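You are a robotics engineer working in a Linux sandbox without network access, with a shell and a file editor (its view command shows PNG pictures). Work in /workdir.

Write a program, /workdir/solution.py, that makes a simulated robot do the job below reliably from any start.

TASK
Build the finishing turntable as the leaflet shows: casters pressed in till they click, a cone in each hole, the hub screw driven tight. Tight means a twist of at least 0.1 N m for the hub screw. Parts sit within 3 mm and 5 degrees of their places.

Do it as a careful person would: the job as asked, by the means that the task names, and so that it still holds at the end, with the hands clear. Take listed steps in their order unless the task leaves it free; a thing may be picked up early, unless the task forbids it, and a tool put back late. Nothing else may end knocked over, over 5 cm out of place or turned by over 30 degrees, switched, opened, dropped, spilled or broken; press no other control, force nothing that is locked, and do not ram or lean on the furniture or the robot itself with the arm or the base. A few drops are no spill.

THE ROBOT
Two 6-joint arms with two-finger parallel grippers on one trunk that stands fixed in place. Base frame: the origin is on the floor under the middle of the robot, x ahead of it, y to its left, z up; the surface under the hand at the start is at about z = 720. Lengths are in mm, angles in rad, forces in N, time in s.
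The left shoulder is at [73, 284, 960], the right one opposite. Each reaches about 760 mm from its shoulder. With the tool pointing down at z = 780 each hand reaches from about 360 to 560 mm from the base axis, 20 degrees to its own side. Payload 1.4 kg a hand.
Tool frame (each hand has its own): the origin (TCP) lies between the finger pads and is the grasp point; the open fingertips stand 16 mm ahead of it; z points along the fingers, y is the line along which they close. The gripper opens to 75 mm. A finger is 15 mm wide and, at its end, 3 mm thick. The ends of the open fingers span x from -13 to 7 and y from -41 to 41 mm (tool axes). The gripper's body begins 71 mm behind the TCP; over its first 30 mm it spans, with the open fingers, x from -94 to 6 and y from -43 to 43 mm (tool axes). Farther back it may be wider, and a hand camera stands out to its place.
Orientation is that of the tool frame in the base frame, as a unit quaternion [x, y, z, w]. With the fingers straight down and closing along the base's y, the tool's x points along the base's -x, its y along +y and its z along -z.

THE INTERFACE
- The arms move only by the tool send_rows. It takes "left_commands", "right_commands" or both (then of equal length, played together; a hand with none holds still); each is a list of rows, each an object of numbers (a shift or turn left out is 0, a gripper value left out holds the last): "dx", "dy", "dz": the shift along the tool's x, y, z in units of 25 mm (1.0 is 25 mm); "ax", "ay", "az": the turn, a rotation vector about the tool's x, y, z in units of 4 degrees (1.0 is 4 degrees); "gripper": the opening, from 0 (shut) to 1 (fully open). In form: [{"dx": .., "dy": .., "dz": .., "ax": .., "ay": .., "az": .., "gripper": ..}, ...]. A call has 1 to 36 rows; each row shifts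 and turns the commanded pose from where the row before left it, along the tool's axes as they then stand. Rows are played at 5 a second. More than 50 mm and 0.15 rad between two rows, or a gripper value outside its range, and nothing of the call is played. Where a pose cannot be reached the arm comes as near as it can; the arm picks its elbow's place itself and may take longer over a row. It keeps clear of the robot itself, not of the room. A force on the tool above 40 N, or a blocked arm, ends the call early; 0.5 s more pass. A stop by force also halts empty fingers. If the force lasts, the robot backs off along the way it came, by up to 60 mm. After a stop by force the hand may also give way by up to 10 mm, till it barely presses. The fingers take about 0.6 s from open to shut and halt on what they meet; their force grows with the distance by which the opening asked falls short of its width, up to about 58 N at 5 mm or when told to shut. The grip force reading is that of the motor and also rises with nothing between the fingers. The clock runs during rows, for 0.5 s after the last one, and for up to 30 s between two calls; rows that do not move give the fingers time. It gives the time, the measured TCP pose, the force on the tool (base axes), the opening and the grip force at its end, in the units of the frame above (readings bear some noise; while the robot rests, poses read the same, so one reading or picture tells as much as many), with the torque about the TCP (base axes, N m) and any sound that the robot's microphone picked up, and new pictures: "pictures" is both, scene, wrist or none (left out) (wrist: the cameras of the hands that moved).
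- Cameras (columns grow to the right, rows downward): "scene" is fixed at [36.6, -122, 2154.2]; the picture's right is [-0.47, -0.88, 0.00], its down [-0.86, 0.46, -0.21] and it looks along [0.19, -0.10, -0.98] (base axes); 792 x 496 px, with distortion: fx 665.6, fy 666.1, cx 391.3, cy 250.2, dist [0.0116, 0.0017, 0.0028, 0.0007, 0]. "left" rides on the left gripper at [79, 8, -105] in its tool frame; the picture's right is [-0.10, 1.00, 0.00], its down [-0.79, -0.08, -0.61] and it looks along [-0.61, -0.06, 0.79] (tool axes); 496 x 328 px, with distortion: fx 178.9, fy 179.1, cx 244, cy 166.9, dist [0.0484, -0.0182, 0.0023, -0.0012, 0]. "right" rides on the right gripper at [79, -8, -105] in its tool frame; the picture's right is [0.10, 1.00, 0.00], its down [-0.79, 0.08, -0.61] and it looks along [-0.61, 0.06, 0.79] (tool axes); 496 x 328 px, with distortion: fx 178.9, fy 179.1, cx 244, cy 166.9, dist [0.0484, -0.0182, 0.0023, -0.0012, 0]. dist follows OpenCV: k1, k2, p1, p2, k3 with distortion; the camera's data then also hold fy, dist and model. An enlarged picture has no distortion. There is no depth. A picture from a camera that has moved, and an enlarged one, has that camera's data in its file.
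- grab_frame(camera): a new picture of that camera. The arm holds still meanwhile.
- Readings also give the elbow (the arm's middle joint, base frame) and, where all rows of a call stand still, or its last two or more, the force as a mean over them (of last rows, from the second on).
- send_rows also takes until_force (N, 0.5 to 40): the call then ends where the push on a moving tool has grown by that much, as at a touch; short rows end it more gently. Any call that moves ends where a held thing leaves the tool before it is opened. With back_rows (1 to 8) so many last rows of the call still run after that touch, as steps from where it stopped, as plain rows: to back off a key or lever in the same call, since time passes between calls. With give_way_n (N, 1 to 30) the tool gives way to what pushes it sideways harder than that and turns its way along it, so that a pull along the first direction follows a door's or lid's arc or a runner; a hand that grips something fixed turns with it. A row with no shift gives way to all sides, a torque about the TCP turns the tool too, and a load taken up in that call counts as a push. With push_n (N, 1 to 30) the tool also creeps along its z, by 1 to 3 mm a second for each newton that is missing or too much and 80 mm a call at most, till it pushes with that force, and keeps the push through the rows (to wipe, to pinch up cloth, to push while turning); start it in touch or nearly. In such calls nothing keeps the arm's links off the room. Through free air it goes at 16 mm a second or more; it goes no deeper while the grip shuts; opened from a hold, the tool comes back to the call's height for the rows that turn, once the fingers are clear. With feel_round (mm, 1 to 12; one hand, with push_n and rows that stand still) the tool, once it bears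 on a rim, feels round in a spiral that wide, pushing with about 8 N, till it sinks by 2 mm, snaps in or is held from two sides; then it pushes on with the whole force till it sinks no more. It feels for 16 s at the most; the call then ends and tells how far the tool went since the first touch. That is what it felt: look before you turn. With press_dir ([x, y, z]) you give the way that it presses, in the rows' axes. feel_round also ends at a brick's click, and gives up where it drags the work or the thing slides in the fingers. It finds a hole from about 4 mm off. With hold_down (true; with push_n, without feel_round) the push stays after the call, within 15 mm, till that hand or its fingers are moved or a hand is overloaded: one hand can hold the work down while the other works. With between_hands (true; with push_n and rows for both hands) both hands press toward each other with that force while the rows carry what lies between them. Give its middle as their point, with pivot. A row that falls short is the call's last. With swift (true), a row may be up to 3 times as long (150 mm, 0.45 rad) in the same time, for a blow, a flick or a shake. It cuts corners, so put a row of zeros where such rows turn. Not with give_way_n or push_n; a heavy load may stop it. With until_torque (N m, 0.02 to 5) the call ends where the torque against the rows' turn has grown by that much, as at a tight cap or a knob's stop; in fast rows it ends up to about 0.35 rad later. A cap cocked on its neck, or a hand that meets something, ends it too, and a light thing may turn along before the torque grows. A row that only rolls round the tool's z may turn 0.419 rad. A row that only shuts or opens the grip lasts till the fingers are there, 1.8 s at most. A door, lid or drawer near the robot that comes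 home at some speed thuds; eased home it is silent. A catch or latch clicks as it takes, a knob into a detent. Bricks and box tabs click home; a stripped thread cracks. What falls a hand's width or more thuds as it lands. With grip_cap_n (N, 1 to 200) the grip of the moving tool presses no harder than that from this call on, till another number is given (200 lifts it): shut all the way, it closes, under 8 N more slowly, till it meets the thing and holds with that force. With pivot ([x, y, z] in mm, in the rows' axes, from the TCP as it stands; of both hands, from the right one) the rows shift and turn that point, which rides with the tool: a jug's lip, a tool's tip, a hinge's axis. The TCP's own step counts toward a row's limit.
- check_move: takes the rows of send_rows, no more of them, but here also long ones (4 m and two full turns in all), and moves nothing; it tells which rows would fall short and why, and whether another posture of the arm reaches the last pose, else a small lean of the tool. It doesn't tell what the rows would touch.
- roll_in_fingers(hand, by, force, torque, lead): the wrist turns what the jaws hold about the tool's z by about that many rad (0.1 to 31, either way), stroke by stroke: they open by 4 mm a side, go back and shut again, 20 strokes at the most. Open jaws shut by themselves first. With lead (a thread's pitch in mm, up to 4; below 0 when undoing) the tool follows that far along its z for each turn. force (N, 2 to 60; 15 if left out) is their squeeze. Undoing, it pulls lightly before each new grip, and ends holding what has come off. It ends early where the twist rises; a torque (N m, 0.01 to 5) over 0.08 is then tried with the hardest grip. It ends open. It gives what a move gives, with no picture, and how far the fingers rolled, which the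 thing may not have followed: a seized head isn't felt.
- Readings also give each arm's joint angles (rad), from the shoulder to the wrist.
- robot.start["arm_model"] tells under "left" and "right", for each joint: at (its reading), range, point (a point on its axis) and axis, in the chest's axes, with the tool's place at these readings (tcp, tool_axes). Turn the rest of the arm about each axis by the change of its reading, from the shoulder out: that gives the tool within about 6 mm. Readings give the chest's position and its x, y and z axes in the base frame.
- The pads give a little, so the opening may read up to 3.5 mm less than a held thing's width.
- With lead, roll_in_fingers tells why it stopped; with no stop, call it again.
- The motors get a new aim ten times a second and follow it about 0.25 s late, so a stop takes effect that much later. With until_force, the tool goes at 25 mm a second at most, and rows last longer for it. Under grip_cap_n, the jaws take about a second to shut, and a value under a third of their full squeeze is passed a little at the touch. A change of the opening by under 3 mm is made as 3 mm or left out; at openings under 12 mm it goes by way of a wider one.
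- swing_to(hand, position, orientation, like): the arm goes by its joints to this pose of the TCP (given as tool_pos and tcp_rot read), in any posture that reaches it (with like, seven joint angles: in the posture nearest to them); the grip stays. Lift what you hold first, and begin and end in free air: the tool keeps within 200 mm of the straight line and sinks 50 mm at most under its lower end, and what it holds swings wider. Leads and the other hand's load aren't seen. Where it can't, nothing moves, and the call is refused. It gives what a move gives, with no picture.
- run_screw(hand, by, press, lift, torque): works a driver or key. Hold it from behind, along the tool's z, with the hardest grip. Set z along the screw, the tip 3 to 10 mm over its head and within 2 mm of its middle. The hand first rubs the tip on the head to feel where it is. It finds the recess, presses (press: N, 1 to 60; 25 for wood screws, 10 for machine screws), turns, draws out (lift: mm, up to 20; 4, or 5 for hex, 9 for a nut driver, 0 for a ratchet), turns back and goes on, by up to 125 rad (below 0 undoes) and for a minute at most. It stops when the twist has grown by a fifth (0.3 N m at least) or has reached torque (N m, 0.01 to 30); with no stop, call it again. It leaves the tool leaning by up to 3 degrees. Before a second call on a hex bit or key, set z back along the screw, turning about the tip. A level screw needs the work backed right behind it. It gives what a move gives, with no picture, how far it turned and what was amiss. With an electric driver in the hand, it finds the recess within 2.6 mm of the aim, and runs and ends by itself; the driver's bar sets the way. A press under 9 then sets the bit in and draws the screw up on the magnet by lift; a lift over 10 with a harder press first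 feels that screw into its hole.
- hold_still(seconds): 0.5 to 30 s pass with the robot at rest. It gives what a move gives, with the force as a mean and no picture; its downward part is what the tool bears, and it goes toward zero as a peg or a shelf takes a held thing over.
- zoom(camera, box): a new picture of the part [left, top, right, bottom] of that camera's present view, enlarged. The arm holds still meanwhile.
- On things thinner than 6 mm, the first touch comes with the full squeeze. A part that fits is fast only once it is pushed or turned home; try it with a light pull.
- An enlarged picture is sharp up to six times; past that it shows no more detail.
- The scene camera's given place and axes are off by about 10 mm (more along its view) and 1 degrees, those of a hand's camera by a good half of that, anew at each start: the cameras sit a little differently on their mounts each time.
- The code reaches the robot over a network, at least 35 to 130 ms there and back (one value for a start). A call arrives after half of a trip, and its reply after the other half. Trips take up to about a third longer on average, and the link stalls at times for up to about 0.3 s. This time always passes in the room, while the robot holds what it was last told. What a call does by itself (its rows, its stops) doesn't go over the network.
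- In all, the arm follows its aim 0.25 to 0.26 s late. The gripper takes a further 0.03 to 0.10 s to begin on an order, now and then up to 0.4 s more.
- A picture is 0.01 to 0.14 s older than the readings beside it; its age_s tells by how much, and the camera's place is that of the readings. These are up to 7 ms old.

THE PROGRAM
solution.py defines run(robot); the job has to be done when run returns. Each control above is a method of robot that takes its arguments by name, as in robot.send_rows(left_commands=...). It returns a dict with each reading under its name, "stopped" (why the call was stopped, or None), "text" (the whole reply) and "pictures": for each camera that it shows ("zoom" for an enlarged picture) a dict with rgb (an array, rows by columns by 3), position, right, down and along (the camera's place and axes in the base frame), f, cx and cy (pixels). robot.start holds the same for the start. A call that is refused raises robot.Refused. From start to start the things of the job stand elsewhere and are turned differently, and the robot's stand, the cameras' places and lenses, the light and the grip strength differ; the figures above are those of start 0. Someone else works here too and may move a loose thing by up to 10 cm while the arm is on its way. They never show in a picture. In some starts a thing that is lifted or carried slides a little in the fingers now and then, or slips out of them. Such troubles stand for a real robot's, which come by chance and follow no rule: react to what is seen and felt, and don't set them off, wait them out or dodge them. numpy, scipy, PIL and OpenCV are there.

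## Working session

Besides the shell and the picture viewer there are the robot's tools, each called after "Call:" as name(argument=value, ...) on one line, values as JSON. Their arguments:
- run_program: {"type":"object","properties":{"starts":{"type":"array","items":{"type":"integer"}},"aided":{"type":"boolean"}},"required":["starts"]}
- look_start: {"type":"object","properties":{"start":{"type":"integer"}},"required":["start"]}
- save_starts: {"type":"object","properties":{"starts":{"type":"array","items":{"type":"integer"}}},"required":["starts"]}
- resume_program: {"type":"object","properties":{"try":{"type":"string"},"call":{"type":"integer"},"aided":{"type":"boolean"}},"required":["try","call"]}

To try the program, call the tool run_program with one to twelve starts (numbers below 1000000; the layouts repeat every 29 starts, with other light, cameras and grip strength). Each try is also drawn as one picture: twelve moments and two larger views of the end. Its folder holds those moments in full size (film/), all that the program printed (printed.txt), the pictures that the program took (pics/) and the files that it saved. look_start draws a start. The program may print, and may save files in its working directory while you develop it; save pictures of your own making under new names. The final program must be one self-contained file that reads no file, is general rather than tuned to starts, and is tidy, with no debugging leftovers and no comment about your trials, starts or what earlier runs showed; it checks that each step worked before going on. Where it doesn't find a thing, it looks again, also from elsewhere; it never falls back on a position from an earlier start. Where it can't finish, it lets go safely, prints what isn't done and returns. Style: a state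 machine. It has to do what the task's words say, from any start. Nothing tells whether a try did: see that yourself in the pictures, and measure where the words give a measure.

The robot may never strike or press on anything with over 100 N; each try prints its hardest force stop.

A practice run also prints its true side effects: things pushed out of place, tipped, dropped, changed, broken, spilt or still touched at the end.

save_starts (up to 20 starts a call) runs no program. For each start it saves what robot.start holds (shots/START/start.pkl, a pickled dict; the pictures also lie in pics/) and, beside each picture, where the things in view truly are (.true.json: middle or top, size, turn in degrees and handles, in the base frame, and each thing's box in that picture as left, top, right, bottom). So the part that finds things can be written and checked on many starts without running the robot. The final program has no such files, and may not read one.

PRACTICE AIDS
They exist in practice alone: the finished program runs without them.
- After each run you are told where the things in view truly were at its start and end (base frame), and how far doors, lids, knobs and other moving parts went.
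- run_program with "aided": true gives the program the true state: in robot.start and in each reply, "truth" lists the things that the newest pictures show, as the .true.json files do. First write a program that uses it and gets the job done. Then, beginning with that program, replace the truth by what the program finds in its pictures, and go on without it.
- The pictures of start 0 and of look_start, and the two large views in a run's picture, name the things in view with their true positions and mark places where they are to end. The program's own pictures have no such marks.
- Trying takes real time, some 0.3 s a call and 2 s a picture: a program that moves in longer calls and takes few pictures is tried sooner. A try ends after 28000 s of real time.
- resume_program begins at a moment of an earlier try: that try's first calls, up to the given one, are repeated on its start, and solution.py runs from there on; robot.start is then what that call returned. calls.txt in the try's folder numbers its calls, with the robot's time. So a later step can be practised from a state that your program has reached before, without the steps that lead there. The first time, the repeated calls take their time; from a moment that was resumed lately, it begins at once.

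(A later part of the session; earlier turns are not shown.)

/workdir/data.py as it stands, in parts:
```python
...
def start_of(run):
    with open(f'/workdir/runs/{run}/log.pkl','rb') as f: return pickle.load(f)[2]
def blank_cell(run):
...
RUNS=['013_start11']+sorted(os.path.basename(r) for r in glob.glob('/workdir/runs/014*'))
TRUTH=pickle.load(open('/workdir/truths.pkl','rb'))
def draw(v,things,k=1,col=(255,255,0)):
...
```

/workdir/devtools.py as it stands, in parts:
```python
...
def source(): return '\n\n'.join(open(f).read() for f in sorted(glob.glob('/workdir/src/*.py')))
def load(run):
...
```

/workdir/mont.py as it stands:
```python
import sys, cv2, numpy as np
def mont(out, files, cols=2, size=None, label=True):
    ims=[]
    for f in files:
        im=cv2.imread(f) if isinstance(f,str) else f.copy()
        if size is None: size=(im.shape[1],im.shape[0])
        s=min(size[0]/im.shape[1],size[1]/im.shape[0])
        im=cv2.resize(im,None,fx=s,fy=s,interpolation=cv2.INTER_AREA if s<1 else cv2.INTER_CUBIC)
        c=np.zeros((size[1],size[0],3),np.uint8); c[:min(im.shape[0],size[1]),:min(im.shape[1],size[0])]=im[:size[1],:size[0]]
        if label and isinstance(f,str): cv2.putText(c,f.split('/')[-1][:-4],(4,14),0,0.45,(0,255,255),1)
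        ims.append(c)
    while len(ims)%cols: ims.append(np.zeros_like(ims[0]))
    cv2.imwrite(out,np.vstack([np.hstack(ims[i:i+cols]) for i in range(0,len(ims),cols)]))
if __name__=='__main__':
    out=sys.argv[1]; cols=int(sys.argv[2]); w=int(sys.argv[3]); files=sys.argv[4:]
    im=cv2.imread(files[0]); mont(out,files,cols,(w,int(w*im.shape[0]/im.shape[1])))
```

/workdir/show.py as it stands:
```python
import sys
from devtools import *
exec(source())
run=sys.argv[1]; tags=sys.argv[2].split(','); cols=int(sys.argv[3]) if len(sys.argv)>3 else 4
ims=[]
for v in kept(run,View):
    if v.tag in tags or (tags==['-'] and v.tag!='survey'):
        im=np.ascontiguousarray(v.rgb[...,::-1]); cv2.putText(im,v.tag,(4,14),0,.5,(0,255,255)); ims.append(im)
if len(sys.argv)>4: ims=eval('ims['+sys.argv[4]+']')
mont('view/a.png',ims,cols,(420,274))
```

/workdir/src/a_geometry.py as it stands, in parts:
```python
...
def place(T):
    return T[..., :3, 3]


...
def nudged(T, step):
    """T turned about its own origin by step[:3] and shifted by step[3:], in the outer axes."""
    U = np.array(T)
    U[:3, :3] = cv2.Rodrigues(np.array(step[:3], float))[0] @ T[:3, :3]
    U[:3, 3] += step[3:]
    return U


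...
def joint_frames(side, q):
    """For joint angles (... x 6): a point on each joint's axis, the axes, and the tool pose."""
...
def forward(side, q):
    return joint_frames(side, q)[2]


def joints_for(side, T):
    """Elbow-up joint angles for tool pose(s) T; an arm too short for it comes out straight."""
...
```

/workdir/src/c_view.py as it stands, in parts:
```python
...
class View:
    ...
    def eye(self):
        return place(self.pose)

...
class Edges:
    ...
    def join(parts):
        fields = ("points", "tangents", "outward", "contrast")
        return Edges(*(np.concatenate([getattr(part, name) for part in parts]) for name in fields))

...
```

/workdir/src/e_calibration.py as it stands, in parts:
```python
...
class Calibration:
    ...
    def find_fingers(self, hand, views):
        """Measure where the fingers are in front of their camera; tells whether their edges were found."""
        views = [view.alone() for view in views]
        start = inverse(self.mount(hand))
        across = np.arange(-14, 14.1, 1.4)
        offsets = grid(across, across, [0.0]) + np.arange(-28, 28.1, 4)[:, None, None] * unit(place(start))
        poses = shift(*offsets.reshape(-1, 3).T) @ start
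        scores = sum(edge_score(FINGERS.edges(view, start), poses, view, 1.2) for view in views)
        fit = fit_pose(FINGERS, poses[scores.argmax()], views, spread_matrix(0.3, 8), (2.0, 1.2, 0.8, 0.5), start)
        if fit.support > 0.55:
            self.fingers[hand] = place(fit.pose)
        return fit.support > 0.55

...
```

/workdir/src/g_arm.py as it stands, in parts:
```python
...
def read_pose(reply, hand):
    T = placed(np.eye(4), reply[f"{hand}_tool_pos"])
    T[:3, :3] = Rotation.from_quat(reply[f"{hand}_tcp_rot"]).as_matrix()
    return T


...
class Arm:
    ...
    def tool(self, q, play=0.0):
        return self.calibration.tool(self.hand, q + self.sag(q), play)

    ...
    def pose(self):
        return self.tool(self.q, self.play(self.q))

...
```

Call:
resume_program(try="026_start0", call=707, aided=true)

```text
start 0: the program ran to its end; ended at 1160 s after 52 calls; force stops 0; side effects: tt tool power is still touched; tt tool power does not stay where it was left; picture: runs/028_start0/film.png
truly, at the start (base frame, mm): turntable base middle [307.0, -278.0, 753.0], turned -97.0 degrees; bronze sleeve middle [296.0, -105.0, 743.0], turned -159.0 degrees; turntable platter middle [468.0, 76.0, 734.0], turned 76.0 degrees; hub washer middle [234.0, -39.0, 724.0], turned 177.0 degrees; painting cone middle [497.0, -128.0, 743.0], turned -64.0 degrees; painting cone middle [590.0, -493.0, 730.0], turned 121.0 degrees; painting cone middle [595.0, -528.0, 743.0], turned 140.0 degrees; painting cone middle [568.0, -197.0, 743.0], turned 105.0 degrees; painting cone middle [507.0, -596.0, 743.0], turned 40.0 degrees; painting cone middle [340.0, -625.0, 743.0], turned 41.0 degrees; ball caster middle [307.0, -571.0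, 732.0], turned -16.0 degrees; ball caster middle [412.0, -153.0, 732.0], turned 96.0 degrees; ball caster middle [458.0, -255.0, 732.0], turned 107.0 degrees; ball caster middle [445.0, -327.0, 732.0], turned 103.0 degrees; ball caster middle [499.0, -281.0, 732.0], turned 5.0 degrees; ball caster middle [227.0, -523.0, 732.0], turned -143.0 degrees
truly, at the end (base frame, mm): turntable base middle [306.0, -279.0, 753.0], turned -97.0 degrees; turntable platter middle [306.0, -279.0, 769.0], turned 69.0 degrees; hub washer middle [307.0, -279.0, 788.0], turned 81.0 degrees; painting cone middle [237.0, -290.0, 782.0], turned -20.0 degrees; painting cone middle [590.0, -493.0, 730.0], turned 121.0 degrees; painting cone middle [595.0, -528.0, 743.0], turned 140.0 degrees; painting cone middle [351.0, -332.0, 782.0], turned 87.0 degrees; painting cone middle [507.0, -596.0, 743.0], turned 40.0 degrees; painting cone middle [282.0, -344.0, 782.0], turned 46.0 degrees; hub screw middle [306.0, -279.0, 786.0], turned -84.0 degrees; green electric screwdriver middle [599.0, -404.0, 944.0], turned -91.0 degrees; green electric screwdriver direction bar middle [596.0, -404.0, 893.0], slid to 5.0 (shut -5.0, open 5.0); green electric screwdriver shaft middle [603.0, -404.0, 840.0], turned to -2356.5 degrees (shut 0.0, open 360.0); turntable leaflet middle [767.0, -67.0, 853.0], turned -84.0 degrees; tusk wedge middle [354.0, 250.0, 728.0], turned -86.0 degrees
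truly, parts that move: green electric screwdriver direction bar slides from -5 (shut) to 5 (open) mm: 5 at the start, 5 to 5 on the way, 5 at the end; green electric screwdriver shaft turns from 0 (shut) to 360 (open) degrees: 0 at the start, -2356.5 to 0 on the way, -2356.5 at the end
```

```bash
cd /workdir && sed 's/  */ /g; s/np.float64//g; s/hub screw//; s/, None, None//' runs/028_start0/out.txt | tail -32 | cut -c1-330; python show.py 028_start0 r0,r8,r12,r15,relaxed,up,hole,in 3
```

```text
 p0 [-3.13 -2.34 -5.93] 3.9 [2. 0. 4.] [0.09, -0.33, 0.0] [] 1091.9 [('', [307.0, -278.0, 792.0], -17.0, 0), ('ver shaft', [309.0, -277.0, 849.0])]
 r0 [-3.28 -2.02 -6.41] 4.0 [1. 1. 4.] [0.12, -0.35, -0.03] [] 1094.2 [('', [307.0, -278.0, 792.0], 127.0, 0), ('ver shaft', [309.0, -277.0, 849.0])]
 r1 [-3.19 -1.66 -6.71] 4.0 [2. 0. 4.] [0.08, -0.38, -0.01] [] 1096.4 [('', [307.0, -278.0, 791.0], -86.0, 0), ('ver shaft', [309.0, -277.0, 848.0])]
 r2 [-2.73 -2.22 -6.92] 3.9 [2. 1. 4.] [0.12, -0.4, 0.0] [] 1098.7 [('', [307.0, -278.0, 791.0], 57.0, 0), ('ver shaft', [310.0, -277.0, 847.0])]
 r3 [-2.26 -2.11 -6.75] 3.8 [2. 0. 3.] [0.12, -0.42, -0.02] [] 1101.0 [('', [307.0, -278.0, 790.0], -158.0, 0), ('ver shaft', [310.0, -277.0, 847.0])]
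 r4 [-1.99 -2.61 -7.23] 3.8 [2. 1. 4.] [0.08, -0.37, 0.0] [] 1103.2 [('', [307.0, -278.0, 789.0], -12.0, 0), ('ver shaft', [310.0, -277.0, 846.0])]
 r5 [-2.08 -2.74 -7.94] 3.8 [4. 1. 3.] [0.07, -0.41, -0.03] [] 1105.5 [('', [307.0, -278.0, 789.0], 134.0, 0), ('ver shaft', [310.0, -277.0, 846.0])]
 r6 [-2.09 -2.24 -8.44] 3.8 [ 2. -0. 4.] [0.06, -0.33, 0.02] [] 1107.8 [('', [307.0, -278.0, 788.0], -83.0, 0), ('ver shaft', [310.0, -277.0, 845.0])]
 r7 [-2.7 -2.16 -9.01] 4.0 [ 3. -0. 3.] [0.12, -0.42, -0.04] [] 1110.0 [('', [307.0, -278.0, 788.0], 66.0, 0), ('ver shaft', [310.0, -277.0, 845.0])]
 r8 [ -2.65 -1.9 -10.32] 4.0 [2. 1. 3.] [0.13, -0.44, 0.03] [] 1112.3 [('', [307.0, -278.0, 787.0], -95.0, 0), ('ver shaft', [309.0, -277.0, 843.0])]
 r9 [ -2.58 -2.18 -10.81] 4.0 [ 3. -0. 2.] [0.16, -0.51, 0.06] [] 1114.5 [('', [307.0, -278.0, 787.0], 62.0, 0), ('ver shaft', [310.0, -277.0, 843.0])]
 r10 [ -2.47 -2.92 -11.05] 4.1 [ 1. -1. 8.] [0.13, 0.18, 0.5] [] 1116.8 [('', [307.0, -278.0, 786.0], -48.0, 0), ('ver shaft', [309.0, -276.0, 842.0])]
 r11 [ -3.01 -2.8 -11.7 ] 4.3 [ 0. -1. 7.] [-0.1, -0.05, 0.22] ['click'] 1119.0 [('', [307.0, -278.0, 786.0], -84.0, 0), ('ver shaft', [309.0, -276.0, 842.0])]
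 r12 [ -3.01 -2.8 -11.8 ] 4.3 [ 2. -2. 5.] [-0.06, -0.04, 0.22] [] 1121.3 [('', [307.0, -278.0, 786.0], -84.0, 0), ('ver shaft', [309.0, -276.0, 842.0])]
 r13 [ -3.11 -2.8 -11.9 ] 4.3 [ 2. -1. 7.] [-0.06, -0.01, 0.21] [] 1123.6 [('', [307.0, -278.0, 786.0], -84.0, 0), ('ver shaft', [309.0, -276.0, 842.0])]
 r14 [ -3.11 -2.8 -12. ] 4.3 [1. 0. 7.] [-0.08, -0.02, 0.21] [] 1125.8 [('', [307.0, -278.0, 786.0], -84.0, 0), ('ver shaft', [309.0, -276.0, 842.0])]
 r15 [ -3.2 -2.8 -12.1] 4.3 [ 1. -0. 8.] [-0.07, -0.01, 0.18] [] 1128.1 [('', [307.0, -278.0, 786.0], -84.0, 0), ('ver shaft', [309.0, -276.0, 842.0])]
 relaxed [-0.05 -0.13 -9.45] 3.6 [ 2. 1. -3.] [0.06, -0.06, 0.09] [] 1129.3 [('', [307.0, -278.0, 786.0], -84.0, 0), ('ver shaft', [309.0, -276.0, 842.0])]
 up [-4.06 -0.38 2.8 ] 4.0 [-1. 2. -5.] [0.0, -0.05, 0.01] [] 1131.4 [('', [306.0, -279.0, 786.0], -84.0, 0), ('ver shaft', [306.0, -276.0, 855.0])]
call 38
block [ 599.79 -413.26 720.01] [ 597.88 -412.91 726.5 ]
settle 0.9981135834448777 [0.16 0.71 1.87]
[ 377.87 -120.51 925.41]
 hole [0.16 0.71 1.87] 1.3 [ 4. -2. -3.] [] 1154.8 [('green electric screwdriver', [595.0, -404.0, 945.0]), ('green electric screwdriver direction bar', [591.0, -404.0, 894.0]), ('green electric screwdriver shaft', [598.0, -404.0, 841.0])]
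[460.48 46.78 961.46]
 hole [0.16 0.71 1.87] 1.3 [ 4. -2. -3.] [] 1157.8 [('green electric screwdriver', [595.0, -404.0, 945.0]), ('green electric screwdriver direction bar', [591.0, -404.0, 894.0]), ('green electric screwdriver shaft', [598.0, -404.0, 841.0])]
 in [5.14 1.46 1.72] 1.9 [ 0. -0. -2.] [] 1160.2 [('green electric screwdriver', [599.0, -404.0, 944.0]), ('green electric screwdriver direction bar', [596.0, -404.0, 893.0]), ('green electric screwdriver shaft', [603.0, -404.0, 840.0])]
```

View /workdir/view/a.png

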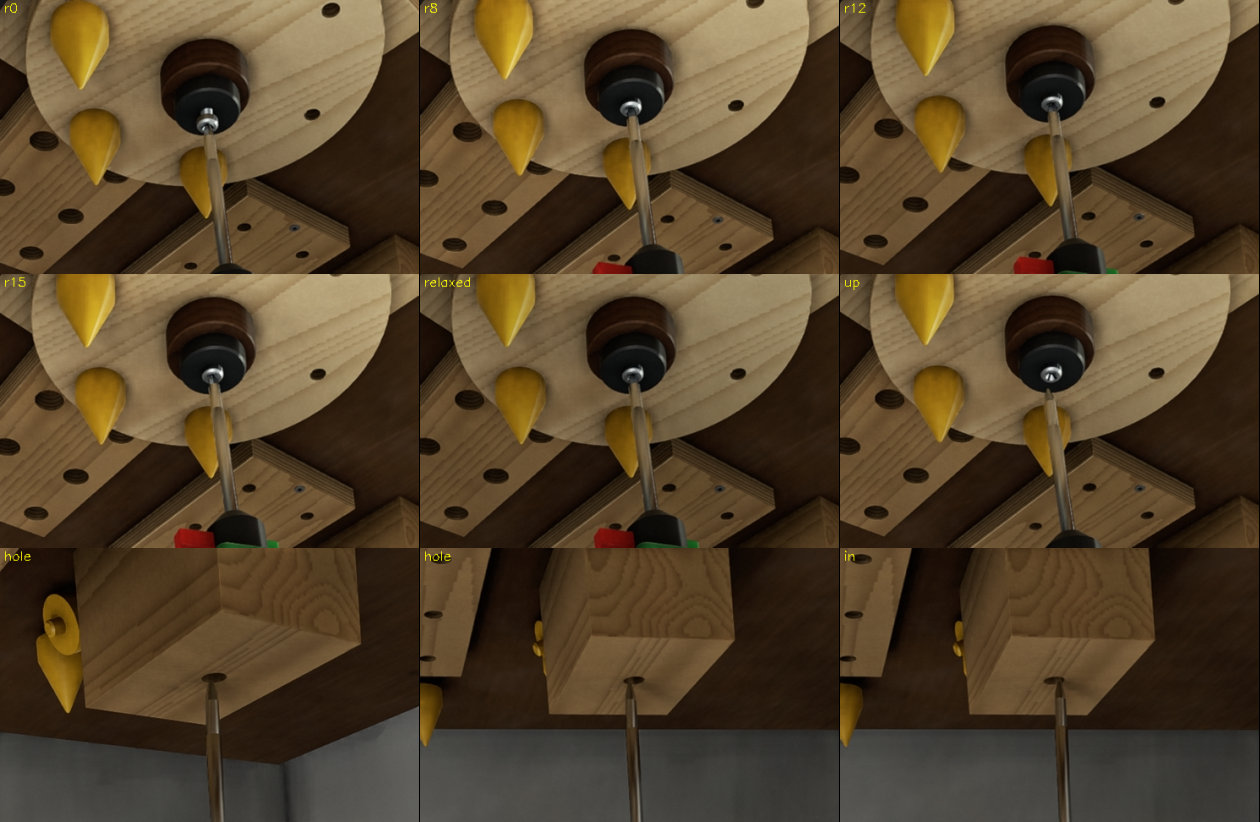

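```bash
cd /workdir && cat > t15.py <<'E'
from devtools import *
import pickle
exec(source())
np.set_printoptions(precision=1,suppress=True,linewidth=200)
H,head,P0,D0,order,Lo=pickle.load(open('runs/026_start0/drv.pkl','rb'))
T=forward(-1,order); po=order; pq=None; out=[]
for n,k,r in load('028_start0'):
        if n=='send_rows' and 'right_commands' in k:
            for row in k['right_commands']:
                S=nudged(np.eye(4),np.r_[np.radians([4*row[a] for a in('ax','ay','az')]),[25*row[a] for a in('dx','dy','dz')]]); T=T@S
        elif n!='start': continue
        q=joints_for(-1,read_pose(r,'right')); o=joints_for(-1,T)
        if pq is not None: out.append(' '.join(map(str,['do',(o-po)*1e3,'dq',(q-pq)*1e3,'gap',(o-q)*1e3,place(forward(-1,q)@H)])))
        po,pq=o,q
print('\n'.join(out[-9:])); P,A,tool=joint_frames(-1,q); print(q, np.cross(A,place(tool@H)-P))
E
python t15.py; grep peck runs/018_start*/out.txt | sed 's/  */ /g' | cut -c6-200 | head -50
```

```text
do [ 0. -0.  0.  0.  0.  0.] dq [ 0.  -0.5  0.5 -0.   0.   0. ] gap [  9.5  21.9  34.1 101.7  34.4  27.4] [ 309.6 -269.3  794.4]
do [  -9.5  -32.3  -50.8 -155.6  -40.1  -27.2] dq [-2.5 -5.5 -1.9 -5.5 -9.1  0.5] gap [  2.5  -4.8 -14.7 -48.4   3.3  -0.3] [ 313.1 -267.2  797.5]
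do [ -0.   10.9 -82.8  66.1  -0.    0. ] dq [  0.3   3.3 -56.2  60.1   0.8  -0.5] gap [  2.2   2.8 -41.3 -42.4   2.5   0.2] [ 309.6 -267.4  810.2]
do [-267.7 1098.  -866.  -370.5   29.5   86.1] dq [-262.  1088.7 -853.  -340.3   25.6   74.5] gap [ -3.5  12.1 -54.3 -72.6   6.4  11.8] [ 607.2 -402.8  821.8]
do [ 22.2   9.6  99.5 -72.4 -30.7 -27. ] dq [  7.4  12.9  50.8 -67.9  -6.2  -4.6] gap [ 11.3   8.8  -5.6 -77.1 -18.1 -10.6] [ 610.7 -398.5  805.6]
do [ 0.  15.   0.  -3.5 -5.3  0. ] dq [ 1.3 22.3  0.8 -7.8 -6.3 -2. ] gap [ 10.    1.5  -6.4 -72.9 -17.1  -8.6] [ 610.  -396.1  794.9]
do [  0.  -59.9   4.7   0.    0.   -3.3] dq [ 0.1 -7.6  3.3 -1.3  0.3 -1.5] gap [  9.9 -50.8  -4.9 -71.6 -17.4 -10.4] [ 610.3 -396.5  797.8]
do [ 0.  -3.7  0.  -0.   0.   0. ] dq [-1.  -4.6  3.7 -2.2 -4.  -0.8] gap [ 11.  -49.9  -8.6 -69.4 -13.4  -9.6] [ 610.4 -396.2  799.1]
do [ -0.   66.3   0.  -18.8  -0.   -3.7] dq [  2.2   8.4   2.5 -17.8  -4.5  -3.5] gap [  8.8   8.1 -11.  -70.4  -8.9  -9.9] [ 614.7 -395.3  797.1]
[-0.2  0.4  1.6  0.1  1.4 -0.1] [[  95.3  554.7   -0. ]
 [-158.2   39.2 -541.3]
 [-395.9   98.2 -442.9]
 [-349.    86.6 -195.3]
 [ -34.7 -283.6  -22. ]
 [   6.6  199.2    7.7]]
018_start0/out.txt: peck s0.74 [-0.5 0.2 0.1] -0.1° s0.85 i0.77 n 3 hover [-0.3 -0.2 1.7] down [-0.1 -0.3 -5.9] 0.0 press [-0.3 -0.4 -8.7] 4.0
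018_start0/out.txt: peck s0.71 [-0.1 0.6 -0. ] -0.0° s0.89 i0.57 n 3 hover [-0. 0.4 2. ] down [-0.3 -0.7 -5.2] 1.0 press [-0.1 -0.8 -8.2] 5.0
018_start0/out.txt: peck s0.75 [-0.1 0.2 0.1] -0.1° s0.92 i0.40 n 5 hover [0.1 0.1 2.6] down [-0.2 -0.8 -5.3] 0.0 press [ 0.1 -0.9 -8.7] 4.0
018_start0/out.txt: peck s0.75 [-0. 0.1 -0.3] -0.1° s0.92 i0.44 n 4 hover [-0.1 0.1 2.1] down [ 0.4 -1. -4.8] 0.0 press [ 0.2 -0.9 -8.1] 5.0
018_start0/out.txt: peck s0.70 [ 0.2 -0.2 0.1] -0.0° s0.95 i0.43 n 5 hover [0.8 1. 3.6] down [-0. -0.3 -6.1] 0.0 press [-0.2 0.2 -8.3] 3.0
018_start0/out.txt: peck s0.62 [-0.5 0.1 -0.3] -0.0° s0.98 i0.30 n 5 hover [ 0.6 -0.2 2.6] down [-0.9 -1.7 -0.8] 6.0 press [ 0.5 -1.5 -1.8] 10.0
018_start0/out.txt: peck s0.67 [ 0.6 -0.3 -0.2] -0.1° s0.93 i0.31 n 1 hover [-0.3 0.1 2.6] down [-3.4 -0.3 0. ] 6.0 press [-1.4 -0.1 -1.2] 9.0
018_start0/out.txt: peck s0.67 [-0.3 0.1 -0.1] 0.1° s0.92 i0.32 n 5 hover [-1.6 0.8 1.9] down [-2.7 0.5 0.1] 6.0 press [-0.8 0.8 -1.1] 9.0
018_start0/out.txt: peck s0.64 [-0.1 0.2 -0.1] 0.0° s0.95 i0.30 n 3 hover [-1.1 -1. 2.5] down [-3.6 -1.4 -0. ] 6.0 press [-1.8 -0.9 -1. ] 9.0
018_start0/out.txt: peck s0.66 [-0.1 -0.3 0. ] 0.0° s0.92 i0.32 n 4 hover [ 0.6 -1.3 2. ] down [-0.5 -1. -1.2] 5.0 press [ 1.4 -0.4 -2.4] 7.0
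018_start0/out.txt: peck s0.63 [0.3 0.1 0. ] 0.0° s0.98 i0.29 n 5 hover [1.5 0.2 2.9] down [-0. -0.6 -5.8] 0.0 press [ 1. -0.2 -8.8] 2.0
018_start0/out.txt: peck s0.85 [0.2 0.5 0.4] 0.0° s0.98 i0.35 n 5 hover [-0. -0.9 1.8] down [ 0.6 -0.6 -6.6] 1.0 press [ 0.6 -0.5 -10.7] 0.0
018_start0/out.txt: peck s0.79 n 5 hover [ 0. -0.3 3.6] down [-1.4 -0.5 -0.7] 14.0 press [-1.7 -0.5 -0.9] 16.0
018_start0/out.txt: peck s0.79 n 5 hover [-1.1 1. -1.5] down [ 0.8 -0.2 -3.9] -2.0 press [-0.8 -0.2 -5.4] -2.0
018_start0/out.txt: peck s0.83 [0.4 0.5 0.5] -0.1° s0.89 i0.73 n 5 hover [-0.3 0.4 2. ] down [-1.7 -0.6 -1. ] 13.0 press [-1.6 -1.4 -1.1] 16.0
018_start0/out.txt: peck s0.85 [-2.7 -1. -1.2] -0.1° s0.89 i0.80 n 5 hover [-1.4 -0.3 1.1] down [ 2.1 -0.6 -0.2] 4.0 press [ 1.9 -0.4 -3.2] 1.0
018_start0/out.txt: peck s0.75 [ 0.5 -0.4 0.6] 0.1° s0.90 i0.59 n 5 hover [-0.5 -0.2 3.2] down [-1. -0.2 -7.2] 2.0 press [-0.8 -0.4 -7.4] 5.0
018_start0/out.txt: peck s0.75 [0.4 0.5 0.6] 0.2° s0.93 i0.50 n 5 hover [-0.9 0.3 2.1] down [-1.7 -0.2 -7.6] 1.0 press [-1.8 -0.2 -8.1] 6.0
018_start14/out.txt: peck s0.76 [ 0.2 0.8 -0.9] 0.0° s0.88 i0.70 n 5 hover [-1.4 1. 2.1] down [-0.1 -1.1 -1. ] 3.0 press [-0.4 -0.8 -8.2] 6.0
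018_start14/out.txt: peck s0.75 [-0.2 -0.6 -0.1] 0.1° s0.82 i0.49 n 5 hover [-0.7 0.2 1.9] down [ 0.2 -1.5 -0.3] 4.0 press [ 0.1 -1.3 -1.3] 8.0
018_start14/out.txt: peck s0.78 [0.1 1.7 0.6] -0.1° s0.77 i0.48 n 5 hover [ 0.2 -0.4 2.7] down [-0.2 -1.1 -5.5] 0.0 press [-0. -1. -9.6] 6.0
018_start14/out.txt: peck s0.72 [0.1 0.4 0.1] -0.2° s0.83 i0.57 n 1 hover [-0.2 -0.4 2. ] down [-0.2 0.6 -2. ] 2.0 press [-1.2 0.2 -3.4] 8.0
018_start7/out.txt: peck s0.67 [-0.4 0.6 -0.4] 0.0° s0.94 i0.61 n 5 hover [0.2 0.1 3.3] down [ 0.1 -0.8 -1.6] 2.0 press [-0.9 -0.7 -8.5] 6.0
018_start7/out.txt: peck s0.73 [-0.4 -0.4 -0.2] -0.0° s0.94 i0.59 n 5 hover [-0.9 -0.1 0.2] down [-0.2 0.3 -4.8] -2.0 press [-0.9 0.1 -8.6] 1.0
```

```bash
cd /workdir && cat data.py; cat t8.py; cat > t15.py <<'E'
from devtools import *
import pickle,glob,os
TR=pickle.load(open('truths.pkl','rb'))
for run in sorted(os.listdir('runs')):
    if int(run[:3])<10 or int(run[:3])>21 or not os.path.exists(f'runs/{run}/log.pkl'): continue
    n=int(run.split('start')[1])%29; last={t['name']:t for t in TR[n] if 'turntable' in t['name']}
    with open(f'runs/{run}/log.pkl','rb') as f:
      while True:
        try: nm,k,r=pickle.load(f)
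        except Exception: break
        if isinstance(r,dict):
            for t in r.get('truth') or []:
                if t['name'] in last:
                    o=last[t['name']]
                    if np.linalg.norm(np.subtract(o['centre'],t['centre'])[:2])>15: print(run,r.get('time_s'),t['name'],o['centre'],t['centre'],o['yaw'],t['yaw']); 
                    last[t['name']]=t
E
python t15.py
```

```text
from devtools import *
exec(source())
import pickle as _pk,time as _time,os,sys,time
exec(open('/workdir/exp/common.py').read())
class Fake: pass
def start_of(run):
    with open(f'/workdir/runs/{run}/log.pkl','rb') as f: return pickle.load(f)[2]
def blank_cell(run):
    r=Fake(); r.start=start_of(run); return Cell(r)
def load_cell(run,name='cell.pkl'):
    c=blank_cell(run); cal=c.calibration; sc=c.scene
    cal.values,cal.fingers,_,fx,lo,fi,sc.crowded,sc.clutter,sc.wall=pickle.load(open(f'/workdir/runs/{run}/{name}','rb'))
    for n,T in fx: sc.set_fixture(SHAPES[n],T)
    sc.loose=[Thing(SHAPES[n],T) for n,T in lo]; sc.fitted=[Thing(SHAPES[n],T) for n,T in fi]
    return c
RUNS=['013_start11']+sorted(os.path.basename(r) for r in glob.glob('/workdir/runs/014*'))
TRUTH=pickle.load(open('/workdir/truths.pkl','rb'))
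def draw(v,things,k=1,col=(255,255,0)):
    im=cv2.resize(np.ascontiguousarray(v.rgb[...,::-1]),None,fx=k,fy=k)
    for t in things:
        if v.scale(t.middle)<50:
            for u in t.shape.edges(v,t.pose).seen(v,t.pose)[1]:
                if abs(u).max()<3000: cv2.circle(im,tuple(np.rint((u+.5)*k-.5).astype(int)),1,col,-1)
    return im
from data import *
def truth_things(c,run):
    n=int(run.split('start')[1])%29; tr=TRUTH[n]; cal=c.calibration; t={t['name']:t for t in tr}
    P=place(c.scene.fixtures[PLATTER].pose); B=c.scene.fixtures[BASE].pose
    if n==22: F=shift(P[0]-t['turntable platter']['centre'][0],P[1]-t['turntable platter']['centre'][1])
    else: F=truth_frame(c,tr)
    out=[]
    for t in tr:
        if t['name'] in NAMES:
            s=NAMES[t['name']]; p=carry(F,np.array([t['centre']]))[0]; th=Thing(s,leaning(p,0,t['tilt'])@shift(z=-s.height/2)); th.t=t; out.append(th)
    return out
def crop(v,things,P,r=45,size=200):
    k=size/(2*r*v.scale(P)); im=draw(v,things,k); u=v.project(P)*k
    return cv2.getRectSubPix(im,(size,size),(float(u[0]),float(u[1])))
if __name__=='__main__':
  ims=[]; N=0; A={}
  for run in RUNS:
    c=load_cell(run); sc=c.scene; V=[v for v in kept(run,View) if v.tag=='close']; TT=truth_things(c,run)
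    for v in V: c.calibration.locate(v)
    for v in V:
        P=v.more['at']; th=min((t for t in TT if t.shape.name==v.more['name']),key=lambda t:length(t.middle-P)); u=v.project(th.middle); m=22*v.scale(th.middle)
        if length(th.middle-P)>25 or (u<m).any() or (u>v.size-m).any(): continue
        t0=time.time(); parts=find_parts(sc,[Evidence(v,sc)],KIT,th.middle,35); dt=time.time()-t0; N+=1
        p=min(parts,key=lambda p:length(p.middle-th.middle),default=None)
        bad=p is None or p.shape is not th.shape or length(p.middle-th.middle)>10 or abs(tilt_of(p.pose)-th.t['tilt'])>10
        if p and not bad: A.setdefault(p.shape.name,[]).append(p.agreement)
        if bad: print(run,th.shape.name,th.t['tilt'],'->',p and f'{p.shape.name} t{tilt_of(p.pose):.0f} {(p.middle-th.middle).round()} a={p.agreement:.2f}',len(parts),f'{dt:.1f}s'); ims.append(crop(v,parts,th.middle,35,160))
  print(N,{k:np.percentile(a,[0,10,50]) for k,a in A.items()})
  mont('view/a.png',ims[:40],8,(160,160))
014_start2 138.3 turntable base [455.0, 69.0, 753.0] [469.0, 119.0, 753.0] -91.0 -87.0
014_start22 88.3 turntable base [476.0, 87.0, 753.0] [441.0, 84.0, 753.0] -90.0 -90.0
018_start0 551.4 turntable platter [464.0, 71.0, 749.0] [309.0, -280.0, 825.0] 77.0 70.0
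018_start14 283.9 turntable base [449.0, 28.0, 753.0] [419.0, 62.0, 753.0] -89.0 -103.0
019_start0 738.1 turntable platter [468.0, 76.0, 734.0] [308.0, -279.0, 769.0] 76.0 70.0
020_start0 738.1 turntable platter [468.0, 76.0, 734.0] [308.0, -279.0, 769.0] 76.0 70.0
```

```bash
cd /workdir && cat edit.py build.py && cp -r src bak/src_0140
```

```text
def sub(p,*pairs):
    p='/workdir/src/'+p if '/' not in p else p; s=open(p).read()
    for a,b in pairs:
        assert a in s,(p,a)
        s=s.replace(a,b)
    open(p,'w').write(s)
def between(p,a,b,new):
    p='/workdir/src/'+p if '/' not in p else p; s=open(p).read(); i=s.index(a); j=s.index(b,i+1) if b else len(s)
    open(p,'w').write(s[:i]+new+s[j:])
import sys,glob
from devtools import source
s=source()
if len(sys.argv)>1: s+='\n\n'+open('dev/rec.py').read()+''.join('\n\n'+open(f).read() for f in sys.argv[1:])
open('solution.py','w').write(s); compile(s,'solution.py','exec'); print(len(s.split('\n')),'lines')
```

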